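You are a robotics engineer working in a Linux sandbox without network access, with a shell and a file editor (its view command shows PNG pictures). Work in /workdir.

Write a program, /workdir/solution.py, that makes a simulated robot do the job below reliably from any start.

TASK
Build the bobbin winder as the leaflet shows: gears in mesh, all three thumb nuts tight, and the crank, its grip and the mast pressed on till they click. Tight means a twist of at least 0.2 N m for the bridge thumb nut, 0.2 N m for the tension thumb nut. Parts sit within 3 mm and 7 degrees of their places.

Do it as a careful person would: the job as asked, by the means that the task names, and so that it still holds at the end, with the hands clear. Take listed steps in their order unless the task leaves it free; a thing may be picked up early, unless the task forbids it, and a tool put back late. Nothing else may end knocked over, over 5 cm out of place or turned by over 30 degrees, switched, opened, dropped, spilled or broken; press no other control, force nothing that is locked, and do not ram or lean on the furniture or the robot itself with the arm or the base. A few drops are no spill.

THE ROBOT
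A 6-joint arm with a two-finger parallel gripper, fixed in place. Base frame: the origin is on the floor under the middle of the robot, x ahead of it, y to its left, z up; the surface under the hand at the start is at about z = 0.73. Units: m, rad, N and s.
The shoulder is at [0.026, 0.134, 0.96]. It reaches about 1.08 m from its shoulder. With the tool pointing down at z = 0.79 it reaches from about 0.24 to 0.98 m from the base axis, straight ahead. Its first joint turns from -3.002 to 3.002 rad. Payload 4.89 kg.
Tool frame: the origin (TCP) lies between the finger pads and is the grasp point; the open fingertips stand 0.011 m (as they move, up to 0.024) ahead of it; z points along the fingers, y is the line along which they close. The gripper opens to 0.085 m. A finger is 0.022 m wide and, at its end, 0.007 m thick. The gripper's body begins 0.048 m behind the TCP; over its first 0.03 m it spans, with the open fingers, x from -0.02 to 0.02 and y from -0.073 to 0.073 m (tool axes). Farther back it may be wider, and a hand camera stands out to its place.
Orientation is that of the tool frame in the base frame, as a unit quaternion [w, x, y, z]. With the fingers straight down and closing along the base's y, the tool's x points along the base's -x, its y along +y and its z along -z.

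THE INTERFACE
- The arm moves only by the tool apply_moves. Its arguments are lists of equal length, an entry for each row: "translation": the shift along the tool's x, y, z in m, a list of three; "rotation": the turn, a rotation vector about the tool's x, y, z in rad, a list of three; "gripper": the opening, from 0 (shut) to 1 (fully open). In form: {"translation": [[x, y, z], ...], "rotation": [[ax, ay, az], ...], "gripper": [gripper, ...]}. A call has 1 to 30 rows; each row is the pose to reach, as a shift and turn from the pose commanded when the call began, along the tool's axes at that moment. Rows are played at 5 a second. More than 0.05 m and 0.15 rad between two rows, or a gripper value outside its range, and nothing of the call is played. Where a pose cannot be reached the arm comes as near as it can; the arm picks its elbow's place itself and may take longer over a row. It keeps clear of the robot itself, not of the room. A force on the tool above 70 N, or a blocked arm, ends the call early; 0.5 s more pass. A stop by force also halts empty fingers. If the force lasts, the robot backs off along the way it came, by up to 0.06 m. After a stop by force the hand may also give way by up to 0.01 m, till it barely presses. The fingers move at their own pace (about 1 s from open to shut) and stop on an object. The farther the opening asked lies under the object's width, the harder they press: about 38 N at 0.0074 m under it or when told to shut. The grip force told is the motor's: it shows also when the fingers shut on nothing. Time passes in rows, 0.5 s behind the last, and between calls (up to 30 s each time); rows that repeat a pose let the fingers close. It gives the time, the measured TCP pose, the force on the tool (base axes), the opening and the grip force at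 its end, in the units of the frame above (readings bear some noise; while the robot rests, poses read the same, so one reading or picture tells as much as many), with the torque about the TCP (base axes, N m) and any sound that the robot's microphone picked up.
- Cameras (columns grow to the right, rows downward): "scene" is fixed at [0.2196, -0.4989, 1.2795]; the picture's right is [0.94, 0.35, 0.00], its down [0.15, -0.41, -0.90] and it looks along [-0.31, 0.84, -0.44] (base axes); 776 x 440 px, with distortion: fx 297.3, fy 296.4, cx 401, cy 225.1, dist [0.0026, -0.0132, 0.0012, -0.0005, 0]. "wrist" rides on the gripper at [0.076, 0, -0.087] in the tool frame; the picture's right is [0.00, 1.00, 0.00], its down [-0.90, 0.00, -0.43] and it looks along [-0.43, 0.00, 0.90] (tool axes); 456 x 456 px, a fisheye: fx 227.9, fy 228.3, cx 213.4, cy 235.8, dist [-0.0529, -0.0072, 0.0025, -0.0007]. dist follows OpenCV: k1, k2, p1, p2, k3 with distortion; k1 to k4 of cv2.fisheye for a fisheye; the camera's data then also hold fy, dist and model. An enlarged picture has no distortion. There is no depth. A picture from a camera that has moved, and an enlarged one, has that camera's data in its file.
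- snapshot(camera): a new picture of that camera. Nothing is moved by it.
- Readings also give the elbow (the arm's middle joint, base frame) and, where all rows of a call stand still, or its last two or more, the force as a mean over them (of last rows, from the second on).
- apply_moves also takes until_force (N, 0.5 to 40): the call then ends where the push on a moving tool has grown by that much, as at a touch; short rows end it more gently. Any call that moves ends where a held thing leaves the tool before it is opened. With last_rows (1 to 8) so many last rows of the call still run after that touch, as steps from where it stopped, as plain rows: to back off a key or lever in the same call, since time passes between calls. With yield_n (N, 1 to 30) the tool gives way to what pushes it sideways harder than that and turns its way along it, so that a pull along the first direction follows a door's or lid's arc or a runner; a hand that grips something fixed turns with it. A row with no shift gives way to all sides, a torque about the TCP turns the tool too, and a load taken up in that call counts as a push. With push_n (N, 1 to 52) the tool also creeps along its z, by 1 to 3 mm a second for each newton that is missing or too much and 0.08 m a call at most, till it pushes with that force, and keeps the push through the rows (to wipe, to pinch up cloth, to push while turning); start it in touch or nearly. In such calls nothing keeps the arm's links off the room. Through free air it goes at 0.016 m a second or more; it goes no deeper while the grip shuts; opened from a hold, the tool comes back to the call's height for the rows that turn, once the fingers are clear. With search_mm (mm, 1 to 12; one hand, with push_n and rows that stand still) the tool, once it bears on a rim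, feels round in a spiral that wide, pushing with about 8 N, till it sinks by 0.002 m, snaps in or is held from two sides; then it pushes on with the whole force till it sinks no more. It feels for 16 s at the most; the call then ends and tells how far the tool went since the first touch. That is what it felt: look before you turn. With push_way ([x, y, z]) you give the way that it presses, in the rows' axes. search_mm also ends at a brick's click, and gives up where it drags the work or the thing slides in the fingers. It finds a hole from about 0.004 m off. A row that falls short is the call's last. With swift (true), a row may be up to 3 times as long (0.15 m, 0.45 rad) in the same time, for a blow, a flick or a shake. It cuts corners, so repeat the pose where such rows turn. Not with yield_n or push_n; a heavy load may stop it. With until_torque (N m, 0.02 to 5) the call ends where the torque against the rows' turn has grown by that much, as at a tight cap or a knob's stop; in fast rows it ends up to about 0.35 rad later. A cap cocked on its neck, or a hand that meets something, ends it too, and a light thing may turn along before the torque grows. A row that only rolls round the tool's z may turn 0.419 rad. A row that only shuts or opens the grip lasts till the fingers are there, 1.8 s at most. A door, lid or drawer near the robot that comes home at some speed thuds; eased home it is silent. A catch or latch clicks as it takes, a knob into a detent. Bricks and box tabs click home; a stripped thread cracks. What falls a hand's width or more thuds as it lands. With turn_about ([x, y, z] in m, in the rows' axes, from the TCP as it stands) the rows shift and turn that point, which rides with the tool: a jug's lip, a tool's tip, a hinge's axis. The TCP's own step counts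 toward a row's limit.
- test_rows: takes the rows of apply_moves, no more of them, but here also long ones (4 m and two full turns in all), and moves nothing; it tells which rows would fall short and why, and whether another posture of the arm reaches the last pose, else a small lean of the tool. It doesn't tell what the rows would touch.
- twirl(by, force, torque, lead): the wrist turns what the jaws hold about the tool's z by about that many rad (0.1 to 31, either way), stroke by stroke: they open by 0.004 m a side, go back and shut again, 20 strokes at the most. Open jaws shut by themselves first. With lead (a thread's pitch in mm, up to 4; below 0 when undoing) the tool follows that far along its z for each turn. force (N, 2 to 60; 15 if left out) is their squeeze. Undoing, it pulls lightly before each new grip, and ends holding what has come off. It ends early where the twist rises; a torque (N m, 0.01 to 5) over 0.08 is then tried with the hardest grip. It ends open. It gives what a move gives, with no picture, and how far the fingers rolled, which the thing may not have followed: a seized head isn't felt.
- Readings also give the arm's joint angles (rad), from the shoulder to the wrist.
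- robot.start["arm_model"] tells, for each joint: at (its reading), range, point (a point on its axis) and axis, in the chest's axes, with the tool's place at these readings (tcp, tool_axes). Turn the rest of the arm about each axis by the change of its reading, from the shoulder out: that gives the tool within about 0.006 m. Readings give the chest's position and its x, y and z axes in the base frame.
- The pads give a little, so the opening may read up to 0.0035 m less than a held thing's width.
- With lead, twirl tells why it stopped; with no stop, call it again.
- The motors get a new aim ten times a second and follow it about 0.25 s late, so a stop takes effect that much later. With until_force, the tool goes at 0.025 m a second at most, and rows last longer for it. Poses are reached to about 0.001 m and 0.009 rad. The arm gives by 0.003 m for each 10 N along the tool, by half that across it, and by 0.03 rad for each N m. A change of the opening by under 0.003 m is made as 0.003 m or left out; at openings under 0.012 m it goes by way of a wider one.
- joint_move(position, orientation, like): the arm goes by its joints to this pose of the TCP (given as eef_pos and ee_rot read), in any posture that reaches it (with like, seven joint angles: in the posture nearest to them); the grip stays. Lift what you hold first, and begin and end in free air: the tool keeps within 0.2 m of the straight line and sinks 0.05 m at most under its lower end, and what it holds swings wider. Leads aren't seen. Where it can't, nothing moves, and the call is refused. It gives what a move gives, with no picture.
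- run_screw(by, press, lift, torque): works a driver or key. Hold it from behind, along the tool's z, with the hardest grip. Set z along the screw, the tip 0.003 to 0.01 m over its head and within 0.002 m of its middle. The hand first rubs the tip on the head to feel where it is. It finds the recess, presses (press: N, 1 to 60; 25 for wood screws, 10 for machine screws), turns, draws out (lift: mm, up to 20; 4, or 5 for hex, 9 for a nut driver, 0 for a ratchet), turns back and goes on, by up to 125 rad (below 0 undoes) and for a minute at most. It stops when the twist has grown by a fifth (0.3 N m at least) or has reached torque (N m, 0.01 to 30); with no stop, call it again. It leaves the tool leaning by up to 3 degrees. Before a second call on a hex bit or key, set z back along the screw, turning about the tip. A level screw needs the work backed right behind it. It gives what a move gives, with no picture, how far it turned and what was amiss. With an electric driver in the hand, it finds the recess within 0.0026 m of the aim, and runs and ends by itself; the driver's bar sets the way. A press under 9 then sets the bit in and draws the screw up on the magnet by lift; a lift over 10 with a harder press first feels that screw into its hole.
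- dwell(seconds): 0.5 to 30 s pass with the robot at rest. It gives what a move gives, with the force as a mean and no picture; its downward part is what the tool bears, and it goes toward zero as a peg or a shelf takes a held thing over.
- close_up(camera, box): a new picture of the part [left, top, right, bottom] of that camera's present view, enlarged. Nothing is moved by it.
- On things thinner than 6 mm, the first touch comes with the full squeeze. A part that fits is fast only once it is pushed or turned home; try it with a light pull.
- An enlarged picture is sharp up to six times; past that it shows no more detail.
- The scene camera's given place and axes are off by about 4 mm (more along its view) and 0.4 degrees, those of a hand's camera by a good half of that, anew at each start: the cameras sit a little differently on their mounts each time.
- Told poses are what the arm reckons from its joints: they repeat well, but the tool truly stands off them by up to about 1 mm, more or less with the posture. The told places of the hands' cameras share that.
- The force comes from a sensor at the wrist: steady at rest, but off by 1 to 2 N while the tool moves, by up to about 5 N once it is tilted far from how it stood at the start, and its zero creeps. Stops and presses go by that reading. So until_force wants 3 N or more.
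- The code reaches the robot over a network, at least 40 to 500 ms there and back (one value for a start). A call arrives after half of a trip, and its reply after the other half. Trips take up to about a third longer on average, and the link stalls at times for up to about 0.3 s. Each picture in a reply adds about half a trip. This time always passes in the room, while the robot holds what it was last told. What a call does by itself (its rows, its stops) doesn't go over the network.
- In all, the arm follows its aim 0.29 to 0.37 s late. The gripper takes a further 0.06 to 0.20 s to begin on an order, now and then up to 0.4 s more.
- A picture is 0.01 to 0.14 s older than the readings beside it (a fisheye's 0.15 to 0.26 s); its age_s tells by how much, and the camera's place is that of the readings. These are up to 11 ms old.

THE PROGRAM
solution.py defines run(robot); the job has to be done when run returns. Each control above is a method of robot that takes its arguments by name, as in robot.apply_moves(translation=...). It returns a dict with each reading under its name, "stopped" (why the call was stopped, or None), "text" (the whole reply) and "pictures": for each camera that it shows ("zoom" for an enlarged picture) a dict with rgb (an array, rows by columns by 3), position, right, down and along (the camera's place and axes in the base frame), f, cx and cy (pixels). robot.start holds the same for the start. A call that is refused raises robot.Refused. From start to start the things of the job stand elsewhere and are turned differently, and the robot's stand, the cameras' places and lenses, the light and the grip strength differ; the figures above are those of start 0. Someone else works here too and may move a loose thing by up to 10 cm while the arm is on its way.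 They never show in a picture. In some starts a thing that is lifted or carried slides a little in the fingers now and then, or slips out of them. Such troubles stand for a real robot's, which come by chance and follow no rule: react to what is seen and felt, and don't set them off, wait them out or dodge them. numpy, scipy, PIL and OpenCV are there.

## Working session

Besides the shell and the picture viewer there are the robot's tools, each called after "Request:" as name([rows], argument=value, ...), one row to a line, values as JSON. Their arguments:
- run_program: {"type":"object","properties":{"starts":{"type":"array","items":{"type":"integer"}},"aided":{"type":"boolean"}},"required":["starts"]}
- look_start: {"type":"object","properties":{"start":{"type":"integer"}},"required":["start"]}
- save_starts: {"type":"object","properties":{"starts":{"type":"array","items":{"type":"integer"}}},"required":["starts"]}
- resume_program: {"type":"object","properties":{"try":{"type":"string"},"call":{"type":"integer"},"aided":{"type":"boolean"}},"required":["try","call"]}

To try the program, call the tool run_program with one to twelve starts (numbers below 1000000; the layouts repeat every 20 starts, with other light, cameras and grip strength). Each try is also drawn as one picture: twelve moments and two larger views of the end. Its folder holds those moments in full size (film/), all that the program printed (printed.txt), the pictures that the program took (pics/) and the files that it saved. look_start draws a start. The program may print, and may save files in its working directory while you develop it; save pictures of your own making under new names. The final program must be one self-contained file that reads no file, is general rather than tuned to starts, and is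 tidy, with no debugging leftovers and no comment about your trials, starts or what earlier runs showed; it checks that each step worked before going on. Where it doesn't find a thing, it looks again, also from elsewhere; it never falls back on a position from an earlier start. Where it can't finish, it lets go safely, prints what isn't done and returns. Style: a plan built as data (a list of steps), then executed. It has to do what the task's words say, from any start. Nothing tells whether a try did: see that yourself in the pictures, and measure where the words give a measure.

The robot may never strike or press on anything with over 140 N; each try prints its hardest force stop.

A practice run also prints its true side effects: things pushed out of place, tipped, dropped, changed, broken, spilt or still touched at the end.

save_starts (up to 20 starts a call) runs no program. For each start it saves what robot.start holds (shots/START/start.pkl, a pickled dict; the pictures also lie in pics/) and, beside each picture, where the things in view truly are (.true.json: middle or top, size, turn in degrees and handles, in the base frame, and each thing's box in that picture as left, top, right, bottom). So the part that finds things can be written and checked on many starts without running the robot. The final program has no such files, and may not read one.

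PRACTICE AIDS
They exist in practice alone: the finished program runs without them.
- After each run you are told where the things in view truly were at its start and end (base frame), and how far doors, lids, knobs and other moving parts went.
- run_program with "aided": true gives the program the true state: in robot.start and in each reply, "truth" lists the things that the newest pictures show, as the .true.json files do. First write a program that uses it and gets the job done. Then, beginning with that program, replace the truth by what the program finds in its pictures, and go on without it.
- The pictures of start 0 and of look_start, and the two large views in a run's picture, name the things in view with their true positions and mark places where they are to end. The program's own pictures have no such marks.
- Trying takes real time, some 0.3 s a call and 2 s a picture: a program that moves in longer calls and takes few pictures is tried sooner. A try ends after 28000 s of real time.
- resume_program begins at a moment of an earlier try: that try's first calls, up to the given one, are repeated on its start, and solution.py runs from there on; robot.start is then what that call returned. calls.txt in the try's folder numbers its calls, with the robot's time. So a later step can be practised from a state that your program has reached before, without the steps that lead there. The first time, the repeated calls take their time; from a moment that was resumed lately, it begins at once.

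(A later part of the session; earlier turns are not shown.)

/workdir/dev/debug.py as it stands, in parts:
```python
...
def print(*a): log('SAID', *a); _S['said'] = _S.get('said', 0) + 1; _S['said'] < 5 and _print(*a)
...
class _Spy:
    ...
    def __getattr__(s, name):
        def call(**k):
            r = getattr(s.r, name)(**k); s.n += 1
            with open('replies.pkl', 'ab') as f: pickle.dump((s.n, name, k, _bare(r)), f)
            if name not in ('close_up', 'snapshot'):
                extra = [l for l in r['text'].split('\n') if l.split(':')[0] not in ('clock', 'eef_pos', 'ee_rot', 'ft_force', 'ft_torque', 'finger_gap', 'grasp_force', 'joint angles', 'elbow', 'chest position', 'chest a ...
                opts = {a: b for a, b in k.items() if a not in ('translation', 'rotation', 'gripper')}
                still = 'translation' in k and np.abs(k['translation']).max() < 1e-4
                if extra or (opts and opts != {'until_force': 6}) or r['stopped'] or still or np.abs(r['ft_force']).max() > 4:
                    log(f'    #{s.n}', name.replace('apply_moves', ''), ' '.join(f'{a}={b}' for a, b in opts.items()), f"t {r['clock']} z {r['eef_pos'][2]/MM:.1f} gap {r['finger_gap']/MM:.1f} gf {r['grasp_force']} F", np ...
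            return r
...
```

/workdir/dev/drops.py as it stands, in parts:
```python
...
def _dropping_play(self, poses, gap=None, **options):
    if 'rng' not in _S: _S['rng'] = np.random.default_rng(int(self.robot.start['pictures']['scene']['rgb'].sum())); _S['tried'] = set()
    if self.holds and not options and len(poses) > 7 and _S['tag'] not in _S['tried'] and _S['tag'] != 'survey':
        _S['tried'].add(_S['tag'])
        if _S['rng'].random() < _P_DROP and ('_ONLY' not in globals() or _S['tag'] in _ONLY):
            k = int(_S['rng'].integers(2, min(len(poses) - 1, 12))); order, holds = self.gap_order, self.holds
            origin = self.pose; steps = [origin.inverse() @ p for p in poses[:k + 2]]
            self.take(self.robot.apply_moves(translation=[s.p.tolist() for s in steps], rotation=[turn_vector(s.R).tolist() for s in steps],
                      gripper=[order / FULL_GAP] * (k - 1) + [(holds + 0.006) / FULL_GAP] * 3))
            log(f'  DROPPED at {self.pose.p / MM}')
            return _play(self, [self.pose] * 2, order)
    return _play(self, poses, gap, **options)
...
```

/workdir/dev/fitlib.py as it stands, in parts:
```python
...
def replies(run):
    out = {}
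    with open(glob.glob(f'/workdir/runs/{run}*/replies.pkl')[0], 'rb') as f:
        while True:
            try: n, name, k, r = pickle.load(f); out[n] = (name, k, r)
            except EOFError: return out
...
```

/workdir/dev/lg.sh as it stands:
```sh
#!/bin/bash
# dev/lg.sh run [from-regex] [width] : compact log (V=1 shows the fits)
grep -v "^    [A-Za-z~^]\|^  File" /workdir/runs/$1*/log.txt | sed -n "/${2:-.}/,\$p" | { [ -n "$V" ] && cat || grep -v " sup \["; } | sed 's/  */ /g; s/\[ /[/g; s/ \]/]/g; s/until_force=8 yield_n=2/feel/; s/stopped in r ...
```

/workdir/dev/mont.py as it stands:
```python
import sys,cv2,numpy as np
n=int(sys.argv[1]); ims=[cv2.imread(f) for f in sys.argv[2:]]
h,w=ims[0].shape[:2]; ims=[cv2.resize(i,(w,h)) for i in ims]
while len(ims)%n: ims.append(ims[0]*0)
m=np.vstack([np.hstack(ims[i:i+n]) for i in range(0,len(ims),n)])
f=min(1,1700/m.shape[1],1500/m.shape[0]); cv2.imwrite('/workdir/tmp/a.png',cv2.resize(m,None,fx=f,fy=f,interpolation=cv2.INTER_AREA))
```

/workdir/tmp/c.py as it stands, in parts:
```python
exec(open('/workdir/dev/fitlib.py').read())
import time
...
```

```bash
cd /workdir && cat dev/vision.py
```

```text
from dataclasses import dataclass
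from functools import cached_property, partial

import cv2
import numpy as np
from scipy.spatial.transform import Rotation

MM = 0.001
EX, EY, EZ = np.eye(3)


# ----------------------------------------------------------------------------- geometry

def unit(v):
    v = np.asarray(v, float)
    return v / np.maximum(np.linalg.norm(v, axis=-1, keepdims=True), 1e-12)


def turn(vector):
    return Rotation.from_rotvec(vector).as_matrix()


def turn_vector(matrix):
    return Rotation.from_matrix(matrix).as_rotvec()


def wrap(angle, period=2 * np.pi):
    return (angle + period / 2) % period - period / 2


def heading(angle):
    return np.array([np.cos(angle), np.sin(angle), 0.0])


def bearing(v):
    return float(np.arctan2(v[1], v[0]))


def swing(a, b):
    """The smallest turn that takes direction a to direction b."""
    axis = np.cross(a, b)
    return turn(unit(axis) * np.arctan2(np.linalg.norm(axis), np.dot(a, b)))


class Pose:
    """A rigid frame: origin p and axes R (columns)."""

    def __init__(self, p=(0, 0, 0), R=None):
        self.p = np.array(p, float)
        self.R = np.eye(3) if R is None else np.array(R, float)

    def __matmul__(self, other):
        return Pose(self.p + self.R @ other.p, self.R @ other.R)

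    def inverse(self):
        return Pose(-self.R.T @ self.p, self.R.T)

    def at(self, points):
        return np.asarray(points, float) @ self.R.T + self.p

    def local(self, points):
        return (np.asarray(points, float) - self.p) @ self.R

    def shifted(self, by):
        return Pose(self.p + by, self.R)

    @property
    def axis(self):
        return self.R[:, 2]

    @property
    def yaw(self):
        return bearing(self.R[:, 0])

    @property
    def tilt(self):
        return float(np.arccos(np.clip(self.R[2, 2], -1, 1)))


def upright(p, yaw=0.0):
    return Pose(p, turn(EZ * yaw))


# ----------------------------------------------------------------------------- pictures

EDGE_CONTRAST = 3.0     # grey levels per pixel at which an edge counts half


def told_pose(picture):
    axes = np.column_stack([picture['right'], picture['down'], picture['along']])
    return Pose(picture['position'], Rotation.from_matrix(axes).as_matrix())


def to_pixels(lens, points):
    """Pixels of points given in the camera's frame."""
    x, y, z = points[..., 0], points[..., 1], points[..., 2]
    if lens.get('model') == 'fisheye':
        r = np.maximum(np.hypot(x, y), 1e-9)
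        a = np.arctan2(r, z)
        k = lens['dist']
        scale = a * (1 + a ** 2 * (k[0] + a ** 2 * (k[1] + a ** 2 * (k[2] + a ** 2 * k[3])))) / r
        scale = np.where(a < 1.3, scale, 1e3)
    else:
        scale = 1 / np.maximum(z, 1e-6)
    return np.stack([lens['cx'] + lens['f'] * x * scale,
                     lens['cy'] + lens.get('fy', lens['f']) * y * scale], -1)


class View:
    """A picture and the place of its camera."""

    def __init__(self, picture, pose, balance=(1, 1, 1)):
        self.lens = {k: v for k, v in picture.items() if k != 'rgb'}
        self.pose = pose
        glare = np.clip((picture['rgb'].min(2, keepdims=True) - 225.0) / 25, 0, 1)
        image = np.minimum(picture['rgb'] * (glare + (1 - glare) * np.array(balance)), 255)
        self.image = cv2.GaussianBlur(image.astype(np.float32), (0, 0), 0.8)
        self.size = np.array(self.image.shape[1::-1])

    def pixels(self, points):
        return to_pixels(self.lens, self.pose.local(points))

    def margin(self, pixels):
        return np.minimum(pixels, self.size - 1 - pixels).min(-1)

    def sample(self, pixels):
        flat = pixels.reshape(-1, pixels.shape[-2], 2).astype(np.float32)
        out = cv2.remap(self.image, flat, None, cv2.INTER_LINEAR, borderMode=cv2.BORDER_REPLICATE)
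        return out.reshape(pixels.shape[:-1] + (3,))

    def colours(self, points):
        return self.sample(self.pixels(points))

    @cached_property
    def grains(self):
        return {}

    def grain(self, pixels):
        """The edges' directions, as doubled angles, at a coarseness of so many pixels."""
        pixels = max(1, round(pixels))
        if pixels not in self.grains:
            image = cv2.GaussianBlur(self.image, (0, 0), 0.6 * pixels)
            gx, gy = (cv2.Sobel(image, -1, *way) * (pixels / 8) for way in ((1, 0), (0, 1)))
            xx, yy, xy = (gx * gx).mean(2), (gy * gy).mean(2), (gx * gy).mean(2)
            self.grains[pixels] = np.dstack([xx - yy, 2 * xy]) / (xx + yy + (1.5 * EDGE_CONTRAST) ** 2)[..., None]
        return self.grains[pixels]


class TopView(View):
    """Pictures from one camera place, joined as a camera looking straight down would see them."""

    def __init__(self, views, centre, half, step, yaw=0.0):
        count = int(2 * half / step)
        self.pose = Pose(views[0].pose.p, turn(EZ * yaw) @ np.diag([1.0, -1.0, -1.0]))
        x, y, depth = self.pose.local(centre)
        self.lens = dict(f=depth / step, cx=count / 2 - x / step, cy=count / 2 - y / step)
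        self.size = np.array([count, count])
        ground = self.place(np.dstack(np.meshgrid(np.arange(count), np.arange(count))), centre[2])
        total, weights = 0, 0
        for view in views:
            pixels = view.pixels(ground)
            weight = (np.clip(view.margin(pixels), 0, 25) + 1e-4)[..., None]
            total, weights = total + weight * view.sample(pixels), weights + weight
        self.image = (total / weights).astype(np.float32)
        self.covered = weights[..., 0] > 0.5
        self.step = step

    def margin(self, pixels):
        columns, rows = np.moveaxis(np.clip(pixels, 0, self.size - 1).astype(int), -1, 0)
        return np.where(self.covered[rows, columns], super().margin(pixels), -1)

    def standing_out(self, window):
        """The pixels that differ from the median colour of a window (m) round them."""
        shrink = window / 31 / self.step
        small = cv2.resize(self.image, None, fx=1 / shrink, fy=1 / shrink, interpolation=cv2.INTER_AREA)
        usual = cv2.resize(cv2.medianBlur(small.astype(np.uint8), 31), tuple(self.size)).astype(np.float32)
        change = np.log(self.image + 20) - np.log(usual + 20)
        return self.covered & ((np.abs(change.mean(2)) > 0.17) | (change.std(2) > 0.065))

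    def place(self, pixels, z):
        """The points at height z that these pixels show."""
        depth = self.pose.p[2] - z
        flat = (np.asarray(pixels) - (self.lens['cx'], self.lens['cy'])) * depth / self.lens['f']
        return self.pose.at(np.concatenate([flat, np.full(flat.shape[:-1] + (1,), depth)], -1))


@dataclass(frozen=True)
class Colour:
    """Ranges of hue (degrees), saturation and brightness (0 to 1)."""
    hue: tuple = (0, 360)
    saturation: tuple = (0, 1)
    brightness: tuple = (0, 1)

    def mask(self, rgb):
        hsv = cv2.cvtColor(np.atleast_2d(rgb).reshape(-1, 1, 3).astype(np.float32) / 255, cv2.COLOR_RGB2HSV)
        hue, saturation, brightness = hsv.reshape(-1, 3).T
        inside = (((hue - self.hue[0]) % 360 <= self.hue[1] - self.hue[0])
                  & (saturation >= self.saturation[0]) & (saturation <= self.saturation[1])
                  & (brightness >= self.brightness[0]) & (brightness <= self.brightness[1] + 1e-3))
        return inside.reshape(rgb.shape[:-1])


class Either:
    """Any of several colours."""

    def __init__(self, *colours):
        self.colours = colours

    def mask(self, rgb):
        return np.any([colour.mask(rgb) for colour in self.colours], 0)


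# ----------------------------------------------------------------------------- shapes

def circle(radius, z, centre=(0, 0), count=None):
    """Points and tangents of a level circle; sizes in mm, result in m."""
    count = count or int(np.clip(radius * 6, 24, 90))
    a = np.arange(count) * 2 * np.pi / count
    points = np.c_[centre[0] + radius * np.cos(a), centre[1] + radius * np.sin(a), np.full(count, z)]
    return points * MM, np.c_[-np.sin(a), np.cos(a), 0 * a]


def segment(a, b, step=1.5):
    a, b = np.array(a, float), np.array(b, float)
    count = max(1, int(np.linalg.norm(b - a) / step))
    s = (np.arange(count) + 0.5) / count
    return (a + np.outer(s, b - a)) * MM, np.tile(unit(b - a), (count, 1))


def rectangle(x0, x1, half_width, z, step=1.5):
    corners = [(x0, -half_width, z), (x1, -half_width, z), (x1, half_width, z), (x0, half_width, z)]
    return [segment(corners[i], corners[(i + 1) % 4], step) for i in range(4)]


def teeth(count, z):
    """The outline of a module 2 gear with a tooth along x."""
    flank = [(count - 2.6, 1.4), (count - 0.3, 1.25), (count + 1.8, 0.55)]
    tooth = [(r, -w) for r, w in flank] + flank[::-1]
    corners = [turn(EZ * 2 * np.pi * i / count) @ (r, w, z) for i in range(count) for r, w in tooth]
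    return [segment(corners[i - 1], corners[i], 2.0) for i in range(len(corners))]


def turned(*profile, centre=(0, 0)):
    """The cones between the (radius, z) corners of a turned profile."""
    return [(*centre, *a, *b) for a, b in zip(profile, profile[1:]) if b[1] > a[1]]


class Shape:
    """The edges that a thing shows, and the solids that hide some of them (sizes in mm).

    edges: (points, tangents) pairs; cones: (x, y, r0, z0, r1, z1) whose outlines show and which
    hide what lies behind them; drums: the same without an outline; blocks: (low, high) corners,
    whose outlines show if a rounding of their edges is given.
    """

    def __init__(self, edges=(), cones=(), drums=(), blocks=(), rounding=0.0):
        self.rounding = rounding * MM
        self.points, self.tangents = (np.vstack([np.zeros((0, 3))] + [e[i] for e in edges]) for i in (0, 1))
        self.cones = np.array(cones, float).reshape(-1, 6) * MM
        self.solids = np.vstack([self.cones, np.array(drums, float).reshape(-1, 6) * MM])
        self.blocks = np.array(blocks, float).reshape(-1, 2, 3) * MM

    def outline(self, eye):
        """The edge points, with tangents, that an eye at this place (shape's frame) sees."""
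        lines = [(self.points, self.tangents), *self.cone_outlines(eye), *self.block_outlines(eye)]
        points, tangents = (np.vstack([line[i] for line in lines]) for i in (0, 1))
        seen = ~self.hides(points, eye, 0.25 * MM + 0.3 * self.rounding)
        return points[seen], tangents[seen]

    def cone_outlines(self, eye):
        for x, y, r0, z0, r1, z1 in self.cones:
            off = eye[:2] - (x, y)
            ratio = (r0 + (r1 - r0) * (eye[2] - z0) / (z1 - z0)) / max(np.hypot(*off), 1e-9)
            for side in (-1, 1) if abs(ratio) < 0.9 else ():
                way = heading(bearing(off) + side * np.arccos(ratio))
                yield segment((way * r0 + (x, y, z0)) / MM, (way * r1 + (x, y, z1)) / MM)
        for lower, upper in zip(self.cones, self.cones[1:]):
            if (lower[4:] == upper[2:4]).all():
                points, tangents = circle(*upper[2:4] / MM, upper[:2] / MM)
                rays = eye - points
                below, above = ((rays * np.cross(tangents, EZ)).sum(1) - rays[:, 2] * (r1 - r0) / (z1 - z0)
                                for _, _, r0, z0, r1, z1 in (lower, upper))
                yield points[below * above < 0], tangents[below * above < 0]

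    def block_outlines(self, eye):
        for low, high in self.blocks if self.rounding else ():
            half = (high - low) / 2 - self.rounding
            for along, u, v in ((EX, EY, EZ), (EY, EZ, EX), (EZ, EX, EY)):
                for a, b in ((u, v), (v, -u), (-u, -v), (-v, u)):
                    middle = (low + high) / 2 + half * (a + b)
                    ray = eye - middle
                    if (ray @ a) * (ray @ b) < 0:
                        middle = middle + self.rounding * unit(abs(ray @ b) * a + abs(ray @ a) * b)
                        yield segment((middle - half * along) / MM, (middle + half * along) / MM)

    def hides(self, points, eye, inset=0.25 * MM):
        """Whether the solids lie between these points and the eye."""
        rays = eye - points
        rays = np.where(np.abs(rays) < 1e-9, 1e-9, rays)
        behind = np.zeros(len(points), bool)
        for x, y, r0, z0, r1, z1 in self.solids:
            ends = np.sort((np.array([z0 + inset, z1 - inset]) - points[:, 2:]) / rays[:, 2:], 1).clip(0, 1)
            off = points[:, :2] - (x, y)
            near = -(off * rays[:, :2]).sum(1) / (rays[:, :2] ** 2).sum(1)
            for t in (ends[:, 0], ends[:, 1], np.clip(near, ends[:, 0], ends[:, 1])):
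                radius = r0 + (r1 - r0) * (points[:, 2] + t * rays[:, 2] - z0) / (z1 - z0)
                inside = np.hypot(*(off + t[:, None] * rays[:, :2]).T) < radius - inset
                behind |= inside & (ends[:, 1] > ends[:, 0])
        for low, high in self.blocks:
            a, b = (low + inset - points) / rays, (high - inset - points) / rays
            behind |= np.minimum(a, b).max(1).clip(0, 1) < np.maximum(a, b).min(1).clip(0, 1)
        return behind

    def distance(self, points):
        """How far these points are from the solids; below 0 inside."""
        gaps = [np.abs(points - (low + high) / 2) - (high - low) / 2 for low, high in self.blocks]
        for x, y, r0, z0, r1, z1 in self.solids:
            outside = np.hypot(points[:, 0] - x, points[:, 1] - y) - np.interp(points[:, 2], (z0, z1), (r0, r1))
            gaps.append(np.c_[outside, np.abs(points[:, 2] - (z0 + z1) / 2) - (z1 - z0) / 2])
        return np.min([np.linalg.norm(g.clip(0), axis=1) + g.max(1).clip(None, 0) for g in gaps], 0)

    @cached_property
    def bounds(self):
        return self.hull.min(0), self.hull.max(0)

    @cached_property
    def hull(self):
        """Points along the rims and edges of the solids."""
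        lines = [circle(r, z, (x, y), int(np.clip(r * 1.5, 8, 40)))
                 for x, y, r0, z0, r1, z1 in self.solids / MM for r, z in ((r0, z0), (r1, z1))]
        for (x0, y0, z0), (x1, y1, z1) in self.blocks / MM:
            corners = [(x0, y0), (x1, y0), (x1, y1), (x0, y1)]
            lines += [segment((*corners[i - 1], z), (*corners[i], z), 4) for i in range(4) for z in (z0, z1)]
        return np.vstack([line[0] for line in lines])


# ----------------------------------------------------------------------------- fitting shapes to pictures

def hidden(points, eye, screens):
    """Whether any of the screens (shape, pose) lies between these points and the eye."""
    behind = np.zeros(len(points), bool)
    for shape, pose in screens:
        behind |= shape.hides(pose.local(points), pose.local(eye))
    return behind


class Trace:
    """A shape's visible edge points in one view, with their normals in the picture."""

    def __init__(self, view, shape, pose, screens=()):
        local, tangents = shape.outline(pose.local(view.pose.p))
        world = pose.at(local)
        pixels = view.pixels(world)
        along = view.pixels(world + 0.1 * MM * tangents @ pose.R.T) - pixels
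        depth = view.pose.local(world)[:, 2]
        keep = (view.margin(pixels) > 3) & (np.linalg.norm(along, axis=1) > 0.03 * MM * view.lens['f'] / depth)
        keep &= ~hidden(world, view.pose.p, screens)
        self.view, self.local, self.pixels = view, local[keep], pixels[keep]
        self.along = unit(along[keep])
        self.normal = self.along[:, ::-1] * (1, -1)
        self.scale = view.lens['f'] / (np.median(depth[keep]) if keep.any() else 1.0)

    def match(self, reach):
        """Finds the picture's edge next to each point; gives its offset (m) and strength."""
        half = int(max(3, np.ceil(reach * self.scale))) + 2
        steps = np.arange(-half, half + 1.0)
        strip = self.pixels[:, None] + steps[None, :, None] * self.normal[:, None]
        before, here, after = (self.view.sample(strip + s * self.along[:, None]) for s in (-1.5, 0, 1.5))
        colours = (before + here + after) / 3
        askew = np.linalg.norm(after - before, axis=2)[:, 2:-2] / (3 * np.sqrt(3))
        slope = np.linalg.norm(colours[:, 2:] - colours[:, :-2], axis=2) / (2 * np.sqrt(3))
        left, mid, right = slope[:, :-2], slope[:, 1:-1], slope[:, 2:]
        strength = ((mid >= left) & (mid > right)) * mid ** 2 / (mid ** 2 + (2 * askew) ** 2 + EDGE_CONTRAST ** 2)
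        merit = strength * mid ** 0.3 * np.exp(-(steps[2:-2] / (half - 1)) ** 2)
        rows, best = np.arange(len(merit)), merit.argmax(1)
        left, mid, right = left[rows, best], mid[rows, best], right[rows, best]
        offset = steps[2:-2][best] + np.clip(0.5 * (right - left) / np.maximum(2 * mid - left - right, 1e-6), -1, 1)
        self.found = self.pixels + offset[:, None] * self.normal
        self.strength = strength[rows, best]
        return offset / self.scale, self.strength

    def linearise(self, pose):
        """Residuals (m), the points, and each residual's gradient by its point's place."""
        world = pose.at(self.local)
        pixels = self.view.pixels(world)
        residual = ((self.found - pixels) * self.normal).sum(1) / self.scale
        moved = self.view.pixels(world[:, None] + 1e-5 * np.eye(3)) - pixels[:, None]
        return residual, world, (moved * self.normal[:, None]).sum(2) / (1e-5 * self.scale)


def robust_weight(residual, width):
    return np.clip(1 - (residual / width) ** 2, 0, None) ** 2


def support(shape, pose, views, screens=(), within=0.3 * MM):
    """The share of the shape's visible edges that the pictures bear out, with weight on its worst side."""
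    shares = []
    for view in views:
        trace = Trace(view, shape, pose, screens)
        if len(trace.local) > 8:
            width = max(within, 0.9 / trace.scale)
            offset, strength = trace.match(2 * width)
            borne = strength * robust_weight(offset, 2 * width)
            outward = trace.normal * np.sign(((trace.pixels - trace.pixels.mean(0)) * trace.normal).sum(1))[:, None]
            sides = [outward @ heading(a)[:2] > 0.6 for a in np.arange(8) * np.pi / 4]
            worst = min([borne[side].mean() for side in sides if side.sum() > 3], default=0)
            shares.append((0.65 * borne.mean() + 0.35 * worst) * min(1, len(borne) / 25))
    return float(np.mean(shares)) if shares else 0.0


def slide_search(shape, pose, view, ways, span, screens=()):
    """Shifts a shape along the ways, within span, to where its edges best meet the picture's.

    Gives how well they meet there, and the pose.
    """
    trace = Trace(view, shape, pose, screens)
    if len(trace.local) < 10:
        return 0.0, pose
    step = max(0.35 * MM, 1 / trace.scale, span / 40)
    ticks = np.arange(-span, span + step / 2, step)
    shifts = np.stack(np.meshgrid(*[ticks] * len(ways)), -1).reshape(-1, len(ways)) @ np.array(ways)
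    every = max(1, len(trace.local) // 110)
    world, n = pose.at(trace.local[::every]), trace.normal[::every]
    pixels = view.pixels(world[None] + shifts[:, None]).astype(np.float32)
    seen = cv2.remap(view.grain(step * trace.scale), pixels, None, cv2.INTER_LINEAR)
    score = (seen[..., 0] * (n[:, 0] ** 2 - n[:, 1] ** 2) + seen[..., 1] * 2 * n[:, 0] * n[:, 1]).mean(1)
    return score.max(), pose.shifted(shifts[score.argmax()])


def refine(shape, pose, views, slack, screens=(), reaches=(1.5, 1.0, 0.6, 0.4), axes=np.eye(3)):
    """Fits a shape's pose to the pictures' edges.

    slack: how far the pose may be off, as three shifts (m) along the axes and three turns (rad) about them.
    """
    start, frame = pose, np.kron(np.eye(2), axes)
    stiffness = frame @ np.diag((0.3 * MM / np.maximum(slack, 1e-7)) ** 2) @ frame.T
    for reach in reaches:
        traces = [t for t in (Trace(v, shape, pose, screens) for v in views) if len(t.local)]
        for trace in traces:
            trace.match(reach * MM)
        for _ in range(4):
            normal = stiffness.copy()
            pull = -stiffness @ np.r_[pose.p - start.p, turn_vector(pose.R @ start.R.T)]
            for trace in traces:
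                residual, world, gradient = trace.linearise(pose)
                rows = np.c_[gradient, np.cross(world - pose.p, gradient)]
                weight = trace.strength * robust_weight(residual, max(reach * MM, 2 / trace.scale))
                normal += rows.T @ (rows * weight[:, None])
                pull += rows.T @ (weight * residual)
            step = np.linalg.solve(normal, pull)
            pose = Pose(pose.p + step[:3], turn(step[3:]) @ pose.R)
    return pose


def calibrate(shape, poses, views, level):
    """Finds how the camera sits askew, from a level shape as it was fitted in each of several views.

    Gives the turn and shift that the views' places lack, and the shape's true pose.
    """
    traces = [Trace(view, shape, pose) for view, pose in zip(views, poses)]
    for trace in traces:
        trace.match(0.5 * MM)
    pose, error, told = upright((*poses[0].p[:2], level), poses[0].yaw), Pose(), [view.pose for view in views]
    for width in (20, 20, 5, 2, 1, 0.7, 0.7):
        normal = np.diag([0.05] * 3 + [0.02] * 3 + [0.0] * 3)
        pull = -normal @ np.r_[error.p, turn_vector(error.R), 0, 0, 0]
        for trace in traces:
            camera = trace.view.pose
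            residual, world, gradient = trace.linearise(pose)
            rows = np.c_[-gradient @ camera.R, -np.cross(world - camera.p, gradient) @ camera.R,
                         gradient[:, :2], np.cross(world - pose.p, gradient)[:, 2]]
            weight = trace.strength * robust_weight(residual, width * MM)
            normal += rows.T @ (rows * weight[:, None])
            pull += rows.T @ (weight * residual)
        step = np.linalg.solve(normal, pull)
        error = error @ Pose(step[:3], turn(step[3:6]))
        pose = upright(pose.p + (*step[6:8], 0), pose.yaw + step[8])
        for view, camera in zip(views, told):
            view.pose = camera @ error
    return error, pose
```

```bash
cd /workdir && V=1 dev/lg.sh 025_start2 "== spring #575" 170 | head -40 | grep " sup " | cut -c1-100; V=1 dev/lg.sh 025_start5 "== spring #476" 170 | head -14 | cut -c1-120
```

```text
 locate o314 d [0.27 0.13 0.18] rot [-0.48 -1.83 2.21] sup [0.38] z 737.3
 measure o315 d [-0.19 -0.6 0.78] rot [-2.17 -2.62 -1.76] sup [0.41, 0.48] z 734.9
 measure o317 d [0.09 -0.03 -0.15] rot [-0.34 -0.76 0.33] sup [0.42, 0.36] z 735.4
 fit o319 d [0.17 -0.39 0.] rot [0. 0. 1.69] sup [0.38] z 735.7
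 locate o320 d [-0.1 0.16 -4.69] rot [0.05 -3.37 -0.25] sup [0.4] z 732.0
 measure o321 d [-0.67 0.22 -0.22] rot [-1.66 2.31 1.29] sup [0.41, 0.63] z 736.9
 measure o323 d [-0.09 0.01 -0.28] rot [-0.18 1.54 0.11] sup [0.44, 0.54] z 736.9
 fit o325 d [0.19 -0.03 0.] rot [0. -0.04 0.09] sup [0.66] z 736.7
 locate o326 d [-0.25 -0.51 -3.37] rot [-0.64 -1.49 -3.94] sup [0.46] z 733.3
 measure o327 d [0.2 0.53 0.26] rot [-0.83 0.58 3.62] sup [0.42, 0.61] z 736.9
 measure o329 d [0.05 0.31 -0.14] rot [0.63 0.05 0.14] sup [0.43, 0.63] z 736.7
 fit o331 d [-0.13 -0. -0.] rot [0. -0.03 0.31] sup [0.69] z 736.8
== spring #476 t=844.0 real 1099
stock [6/6] 
 locate o296 d [0.04 -0.14 -0.] rot [0. -0. -0.] sup [0.87] z 737.0
 grasp [399.39 681.31 737.] yaw 2.7 tilt 0.1 sc 0.70 cost 5.01 gap 24 pitch 12 roll -2.79 [6.87 -0. 27.77]
 measure o297 d [0.54 0.19 -0.83] rot [0.78 -2.13 -0.] sup [0.88, 0.0] z 736.2
 measure o299 d [0.01 -0.01 -0.] rot [0. -0. 0.] sup [0.87, 0.0] z 737.0
 measure o301 d [-0.53 -0.2 -0.] rot [0. -0. -0.] sup [0.87, 0.0] z 737.0
 measured False [399.41 681.3 737.] yaw 2.7 tilt 0.0 sc 0.95
 locate o303 d [-0.2 0.15 -0.] rot [-0. -0. -0.] sup [0.9] z 737.0
 grasp [399.81 681.35 737.] yaw 2.7 tilt 0.0 sc 0.95 cost 4.85 gap 24 pitch 12 roll -2.79 [6.87 -0. 29.27]
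 measure o304 d [0.45 -0.26 -0.59] rot [-1.03 -1.77 0.] sup [0.89, 0.0] z 736.4
 measure o306 d [-0. -0. -0.] rot [-0. -0. 0.] sup [0.9, 0.0] z 737.0
 measure o308 d [-0.45 0.26 -0.] rot [-0. -0. -0.] sup [0.9, 0.0] z 737.0
 measured False [399.81 681.35 737.] yaw 2.7 tilt 0.0 sc 0.98
```

```bash
cd /workdir && d=runs/025_start2; e=runs/025_start5; python3 dev/mont.py 4 $d/o314* $d/o316* $d/o319* $d/o320* $d/o322* $d/o325* $e/o296* $e/o298*
```

```text
(no output)
```

View /workdir/tmp/a.png

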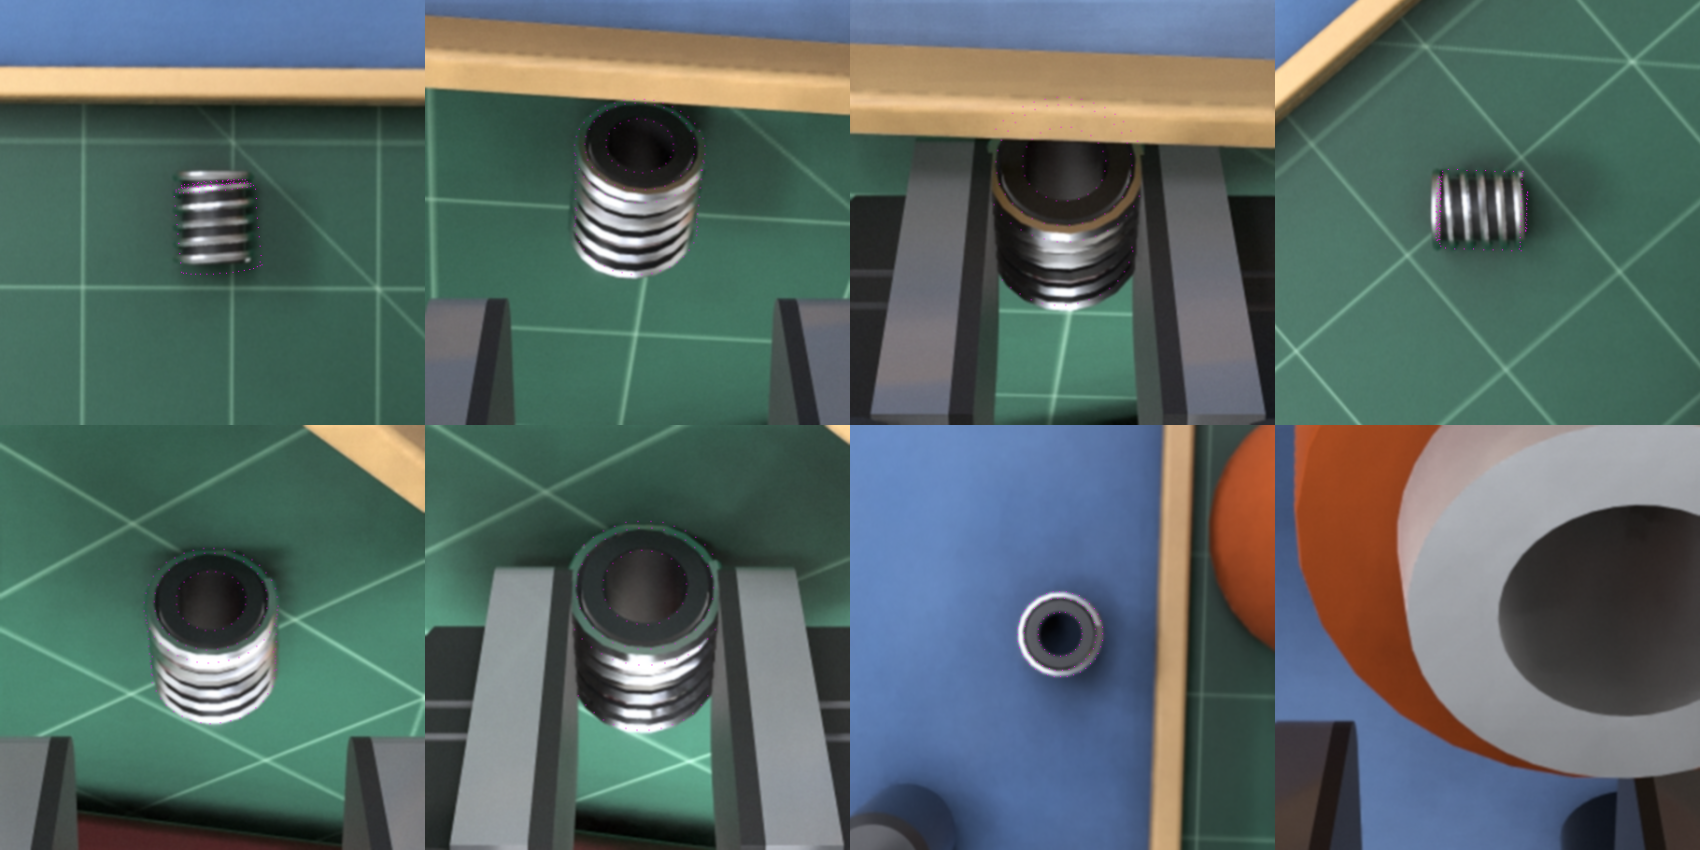

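```bash
cd /workdir && dev/lg.sh 025_start2 "== right spacer" 150 | sed -n 6,32p; echo; dev/lg.sh 025_start3 "== felt" 150 | sed -n 5,30p
```

```text
 DROPPED at [507.9 256.8 796.2]
 #135 t 282.0 z 796.3 gap 3.9 gf 0.1 F [0.6 -0.3 -1.2] Tz 0.01 
SAID right spacer: the part slipped out of the fingers
== right spacer #136 t=283.9 real 334
stock [15/15] thread cone 0.44; black thumb nut 0.49^32; crank grip 0.31^41; spacer 0.21^88
stock [15/15] thread cone 0.44; black thumb nut 0.49^32; crank grip 0.31^41; spacer 0.32^88
 grasp [535.54 173.77 749.16] yaw 154.4 tilt 86.7 sc 0.32 cost 5.52 gap 26 pitch 60 roll -0.72 [-7.79 0. 27.92]
 measured False [534.93 172.75 746.86] yaw 153.7 tilt 86.2 sc 0.20
 grasp [533.23 169.66 747.93] yaw 163.3 tilt 88.3 sc 0.20 cost 6.76 gap 26 pitch 60 roll -0.85 [-7.79 0. 29.42]
 measured True [533.12 169.54 747.52] yaw 163.5 tilt 88.3 sc 0.46
 #166 t 333.3 z 768.4 gap 3.6 gf 0.1 F [0.5 -1.5 -1.2] Tz 0.07 STOP: the held thing left the tool 
 #167 t 335.2 z 768.4 gap 25.5 gf 0.0 F [0.2 -1.3 -1.3] Tz 0.07 
SAID right spacer: the fingers did not close on the spacer
== right spacer #168 t=337.2 real 395
 NO GRASP [531.17 156.9 744.93] yaw 134.0 tilt 89.0
 #172 t 360.2 z 785.1 gap 0.0 gf 31.6 F [-0.6 -0.7 -1.7] Tz 0.0 
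 #173 until_force=4 t 362.9 z 775.6 gap 0.0 gf 32.2 F [-0.1 -0.9 -0.6] Tz 0.01 STOP: touch 
 #174 push_n=12 t 369.0 z 760.6 gap 0.0 gf 34.5 F [-0.1 5.1 10.9] Tz -0.02 
 DRAGGED [516.25 120.15 744.93] yaw 134.0 tilt 89.0
stock [15/15] thread cone 0.44; black thumb nut 0.49^32; crank grip 0.31^41
 grasp [531.36 159.47 737.] yaw -3.0 tilt 0.1 sc 0.65 cost 1.00 gap 26 pitch 0 roll -0.58 [0. 0. 27.92]
 measured True [531.2 159.19 737.41] yaw -3.0 tilt 0.9 sc 0.72
 #191 until_force=6 t 397.6 z 769.0 gap 26.3 gf 0.0 F [-0.2 -0.4 -0.6] Tz 0.01 STOP: touch 
SAID right spacer: the fingers met something on their way to the spacer
== right spacer #192 t=399.6 real 477
 grasp [531.26 159.11 737.41] yaw -3.0 tilt 0.9 sc 0.72 cost 1.16 gap 26 pitch 0 roll 2.56 [0. 0. 27.92]
 measured True [531.24 159.33 737.01] yaw -3.0 tilt 0.0 sc 0.82

 held [-0.24 0.04 23.04] tilt 0.1 yaw -38.1 sc 0.64
 DROPPED at [344.3 471.5 849.6]
 #480 t 770.1 z 849.6 gap 13.4 gf 0.0 F [-0.1 0.6 0.4] Tz 0.0 
SAID felt: the part slipped out of the fingers
== felt #481 t=771.7 real 988
stock [9/9] 
 grasp [283.07 515.75 746.] yaw -14.1 tilt 0.1 sc 0.67 cost 1.68 gap 36 pitch 0 roll 0.13 [0. 0. 25.97]
 measured True [283.06 515.81 746.] yaw -14.1 tilt 0.0 sc 0.76
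 #497 t 792.7 z 774.2 gap 14.4 gf 0.0 F [-1.7 -0.6 6.6] Tz -0.04 
 #498 t 794.7 z 774.3 gap 36.5 gf 0.1 F [-0.2 0.4 0.2] Tz -0.02 
SAID felt: the fingers did not close on the felt
== felt #499 t=796.3 real 1023
 grasp [283.4 515.78 746.01] yaw -14.1 tilt 0.0 sc 0.76 cost 1.64 gap 36 pitch 0 roll 0.13 [0. 0. 25.97]
 measured True [283.3 515.83 746.] yaw -14.1 tilt 0.0 sc 0.80
 #505 t 807.4 z 774.4 gap 14.1 gf 0.0 F [-0.8 -0.7 5.2] Tz -0.02 STOP: the force on the tool passed its limit at 70 N (the readings are from after the
 #506 t 809.4 z 774.4 gap 35.8 gf 0.1 F [-0.3 0.6 0.8] Tz -0.02 stops so far: 1, the hardest at 70 N
SAID felt: the fingers did not close on the felt
 #507 t 811.0 z 802.6 gap 35.8 gf 0.0 F [0. 0.1 0.5] Tz -0.03 stops so far: 1, the hardest at 70 N
== felt #507 t=811.0 real 1043
 #508 t 813.1 z 801.6 gap 85.1 gf 0.1 F [-0.3 0.3 0.4] Tz -0.01 stops so far: 1, the hardest at 70 N
 grasp [283.38 515.37 746.] yaw -14.1 tilt 0.0 sc 0.80 cost 1.65 gap 36 pitch 0 roll 0.13 [0. 0. 25.97]
 #510 t 818.2 z 794.8 gap 35.5 gf 0.0 F [-0.4 1.1 0.2] Tz -0.02 stops so far: 1, the hardest at 70 N
 measured True [283.37 515.49 746.01] yaw -14.1 tilt 0.0 sc 0.75
 #512 until_force=6 t 821.4 z 771.7 gap 35.5 gf 0.2 F [0.4 0.3 0.7] Tz 0.0 stops so far: 1, the hardest at 70 N
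 #513 t 823.2 z 772.0 gap 25.6 gf 43.9 F [-0.1 0.6 1.] Tz -0.01 stops so far: 1, the hardest at 70 N
 held [0.16 -0.07 25.74] tilt 0.0 yaw -105.6 sc 0.60
```

```bash
cd /workdir && V=1 dev/lg.sh 025_start0 "== spindle gear #54" 110 | grep " sup " | head -3;  V=1 dev/lg.sh 025_start2 "== right spacer" 110 | grep " sup " | sed -n 7,30p | cut -c1-15 | tr '\n' ' '; V=1 dev/lg.sh 025_start3 "== felt" 110 | grep " sup " | sed -n 5,24p | cut -c1-15 | tr '\n' ' '
```

```text
 locate o020 d [0.12 0.96 0.] rot [-2.36 -0.5 1.87] sup [0.2] z 753.8
 measure o021 d [0.11 -0.16 -0.2] rot [2.36 -0.67 1.25] sup [0.3, 0.15] z 756.3
 measure o023 d [0.4 0.3 1.14] rot [-4.14 1.15 -0.25] sup [0.37, 0.17] z 764.4
 measure o071 d  locate o073 d   measure o074 d  locate o076 d   locate o078 d   measure o079 d  measure o081 d  measure o083 d  locate o085 d   measure o086 d  measure o088 d  measure o090 d  locate o092 d   measure o093 d  measure o095 d  measure o097 d  measure o099 d  measure o101 d  fit o103 d [-0  locate o105 d   locate o106 d   measure o107 d  measure o109 d  measure o111 d  measure o318 d  measure o320 d  fit o322 d [-0  locate o324 d   measure o325 d  measure o327 d  measure o329 d  measure o331 d  measure o333 d  locate o335 d   measure o336 d  measure o338 d  measure o340 d  measure o342 d  measure o344 d  locate o346 d   measure o347 d  measure o349 d  measure o351 d  measure o353 d 
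```

```bash
cd /workdir && a=runs/025_start0; d=runs/025_start2; e=runs/025_start3; python3 dev/mont.py 4 $a/o020* $a/o022* $a/o024* $d/o073* $d/o075* $d/o078* $d/o080* $d/o085* $d/o087* $d/o094* $e/o324* $e/o326*
```

```text
(no output)
```

View /workdir/tmp/a.png

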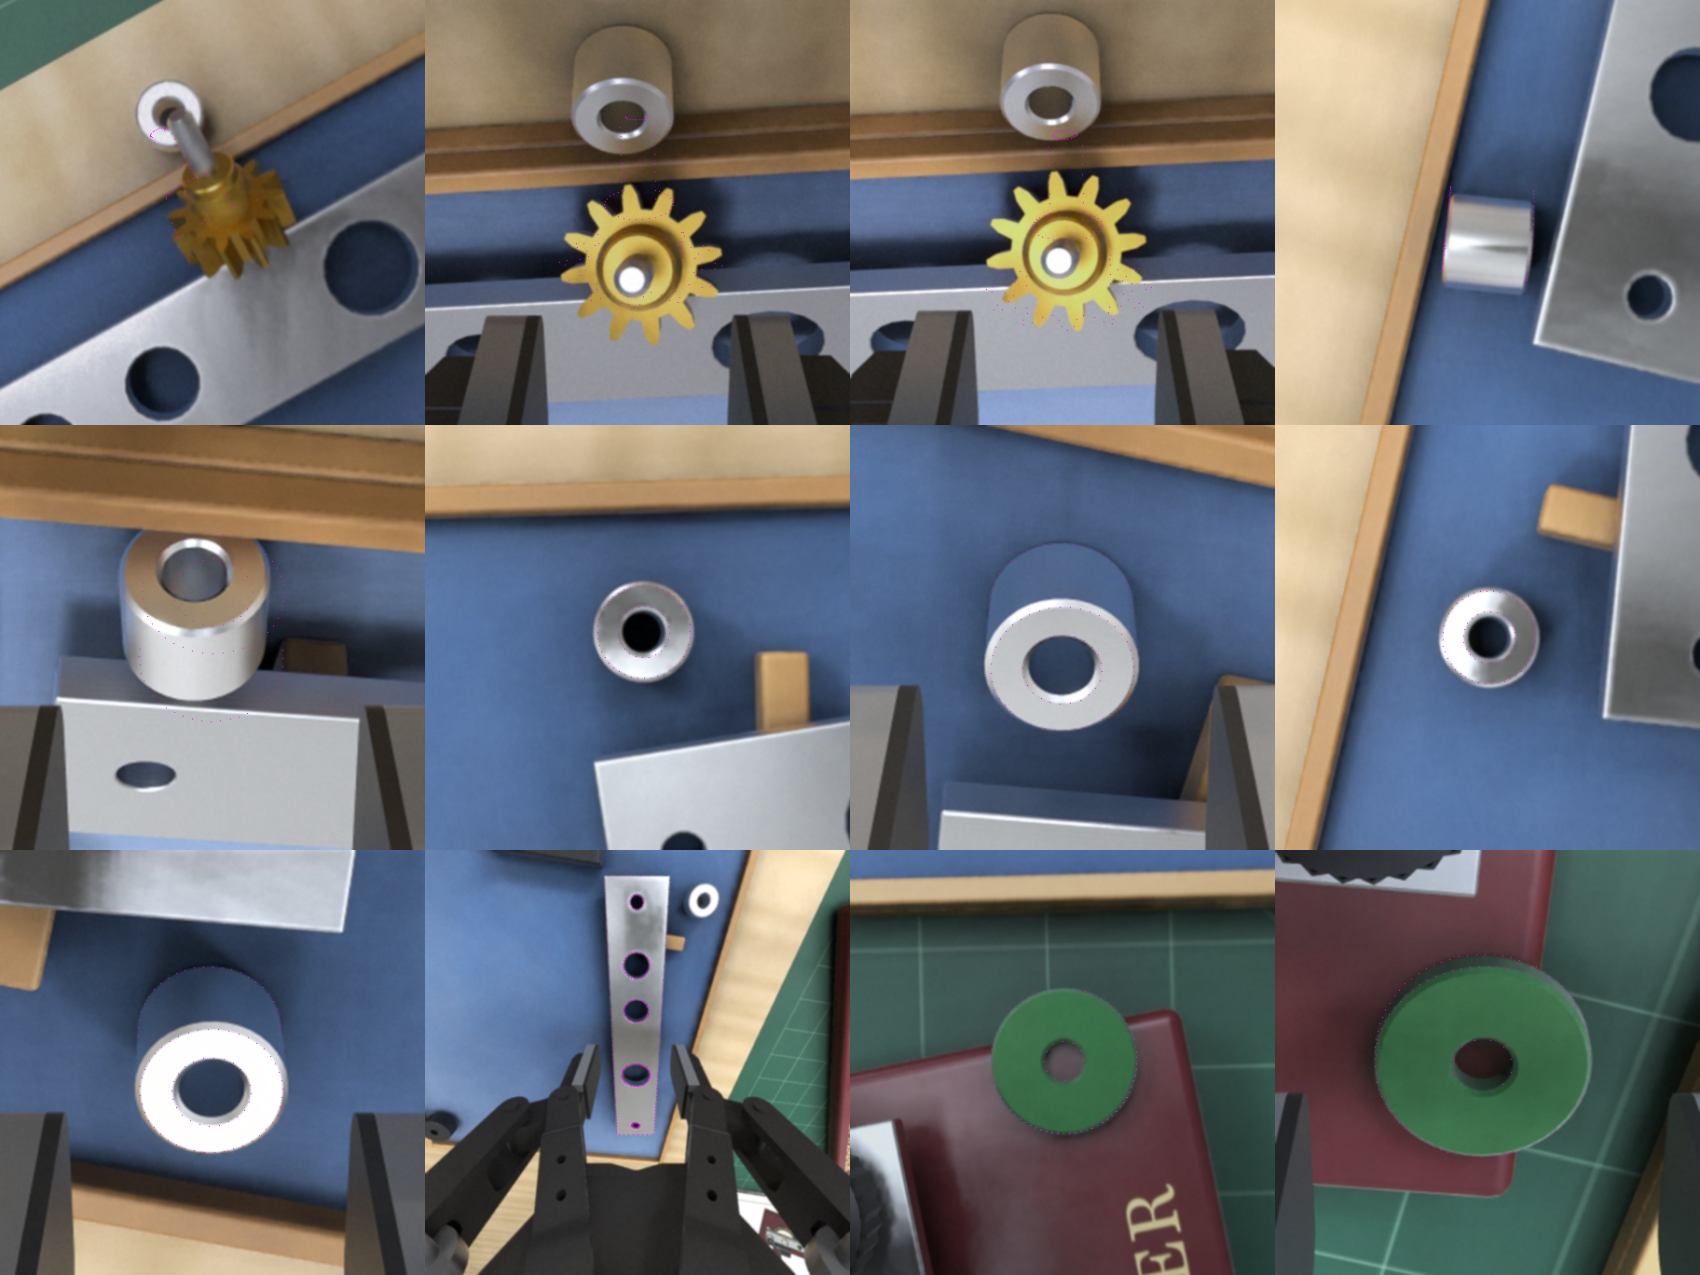

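```bash
cd /workdir && cat > tmp/t1.py <<'E'
exec(open('/workdir/dev/fitlib.py').read())
R = replies('025_start3')
for n in list(range(494, 499)) + list(range(503, 507)) + [512, 513]:
    name, k, r = R[n]
    if name == 'apply_moves':
        print(n, len(k['translation']), 'last', np.array(k['translation'][-1]) * 1e3, {a: b for a, b in k.items() if a not in ('translation', 'rotation', 'gripper')}, round(k['gripper'][-1] * 85, 1), 'p', np.array(r['eef_pos']) * 1e3, r['finger_gap'], r['ft_force'], r['stopped'])
for run, ns in (('025_start5', (798, 820, 831)), ('025_start0', (256,))):
    R = replies(run)
    for n in ns:
        while 'truth' not in R[n][2] or not R[n][2]['truth']: n += 1
        for t in R[n][2]['truth']:
            if 'base' in str(t.get('name')): print(n, t)
E
python3 tmp/t1.py; V=1 dev/lg.sh 025_start5 "== cone holder" 130 | grep "sight_base\|rough\|^==\|host" | head -30; grep "^mount" runs/025_start5/log.txt
```

```text
494 6 last [76.08  0.12  6.93] {} 36.0 p [283.6 515.5 794. ] 0.0365 [-0.2, 0.9, 0.0] None
496 7 last [ 0.17  0.12 22.24] {'until_force': 6} 36.0 p [283.3 515.3 771.7] 0.0365 [-0.4, 0.4, 0.8] None
497 2 last [0. 0. 0.] {} 14.0 p [283.1 515.4 774.2] 0.0144 [-1.7, -0.6, 6.6] None
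498 2 last [0. 0. 0.] {} 36.0 p [283.  515.4 774.3] 0.0365 [-0.2, 0.4, 0.2] None
504 7 last [-0.32  0.77 22.9 ] {'until_force': 6} 36.0 p [283.5 515.8 771.9] 0.0358 [-0.1, 0.9, 0.8] None
505 2 last [0. 0. 0.] {} 14.0 p [283.7 516.1 774.4] 0.0141 [-0.8, -0.7, 5.2] stopped in row 1: the force on the tool passed its limit at 70 N (the readings are from after the stop); the commanded pose is now the measured one
506 2 last [0. 0. 0.] {} 36.0 p [283.7 516.1 774.4] 0.0358 [-0.3, 0.6, 0.8] None
512 7 last [ 0.37  0.45 22.9 ] {'until_force': 6} 36.0 p [283.4 515.4 771.7] 0.0355 [0.4, 0.3, 0.7] None
513 2 last [0. 0. 0.] {} 14.0 p [283.3 515.4 772. ] 0.0256 [-0.1, 0.6, 1.0] None
798 {'name': 'winder base', 'centre': [0.538, 0.358, 0.765], 'size': [0.3, 0.136, 0.07], 'yaw': -129.0, 'tilt': 0, 'foot_top_z': [0.73, 0.8]}
820 {'name': 'winder base', 'centre': [0.538, 0.358, 0.765], 'size': [0.3, 0.136, 0.07], 'yaw': -129.0, 'tilt': 0, 'foot_top_z': [0.73, 0.8]}
831 {'name': 'winder base', 'centre': [0.538, 0.358, 0.765], 'size': [0.3, 0.136, 0.07], 'yaw': -129.0, 'tilt': 0, 'foot_top_z': [0.73, 0.8]}
256 {'name': 'winder base', 'centre': [0.403, 0.361, 0.765], 'size': [0.3, 0.136, 0.07], 'yaw': 82.0, 'tilt': 0, 'foot_top_z': [0.73, 0.8]}
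== cone holder #732 t=1919.1 real 2586
== cone holder #743 t=1940.0 real 2606
 sight_base o523 d [-0.17 0.05 0.] rot [0. -0. 0.] sup [0.91] z 746.0
== thread cone #780 t=2004.6 real 2687
 sight_base o527 d [0.31 -0.18 0.] rot [0. -0. 0.04] sup [0.53] z 746.0
 sight_host o528 d [-0.01 -0.09 0.] rot [-0.03 -0.04 2.79] sup [0.78] z 746.0
 host [-114.27 31.84 -0.] yaw 122.0 tilt 0.0
 sight_base o537 d [0.1 -0.05 0.] rot [0. -0. -0.01] sup [0.64] z 746.0
== bobbin #798 t=2039.7 real 2733
 sight_base o541 d [0.04 1.11 0.] rot [0. -0. -0.32] sup [0.34] z 746.0
rough base [539.91 354.04 746.] yaw -128.2 tilt 0.0
 sight_host o542 d [-0.96 0.37 0.] rot [0. 0.01 0.01] sup [0.43] z 746.5
 host [-13.95 -2.45 0.5] yaw 156.7 tilt 0.0
 sight_base o551 d [-0.07 -0.04 -0.] rot [-0. 0. 0.] sup [0.51] z 746.0
 sight_base o555 d [-0.06 0.03 0.] rot [-0. -0. -0.11] sup [0.84] z 746.0
rough base [537.59 355.8 746.] yaw -129.4 tilt 0.0
 sight_base o558 d [-0.02 0.19 0.] rot [0. -0. 0.12] sup [0.66] z 746.0
== bobbin #832 t=2105.1 real 2832
 sight_base o561 d [0.46 -0.17 -0.] rot [-0. -0. 0.14] sup [0.51] z 746.0
 sight_host o562 d [-0.3 -0.14 0.] rot [0. -0. 0.] sup [0.21] z 746.5
 host [-13.34 -1.39 0.5] yaw 179.2 tilt 0.0
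== bobbin #889 t=2204.2 real 2964
 sight_base o581 d [-0.14 0.1 -0.] rot [-0. -0. 0.12] sup [0.53] z 746.0
 sight_host o582 d [0.78 0.09 -0.] rot [-0. 0. -0.] sup [0.4] z 746.5
 host [-14.36 0.21 0.5] yaw -158.3 tilt 0.0
== bobbin #898 t=2232.8 real 3006
 sight_base o586 d [-0.47 -0.32 0.] rot [0. -0. 0.02] sup [0.54] z 746.0
 sight_host o587 d [-0.09 -0.06 -0.] rot [-0. -0. 0.] sup [0.4] z 746.5
 host [-14.32 0.18 0.5] yaw -135.8 tilt 0.0
== thread mast #958 t=2457.0 real 3296
mount [0.36 1.07 0.08] [ 1.51 -2.75 -1.51] base [538.58 355.2  746.  ] yaw -128.6 tilt 0.0
```

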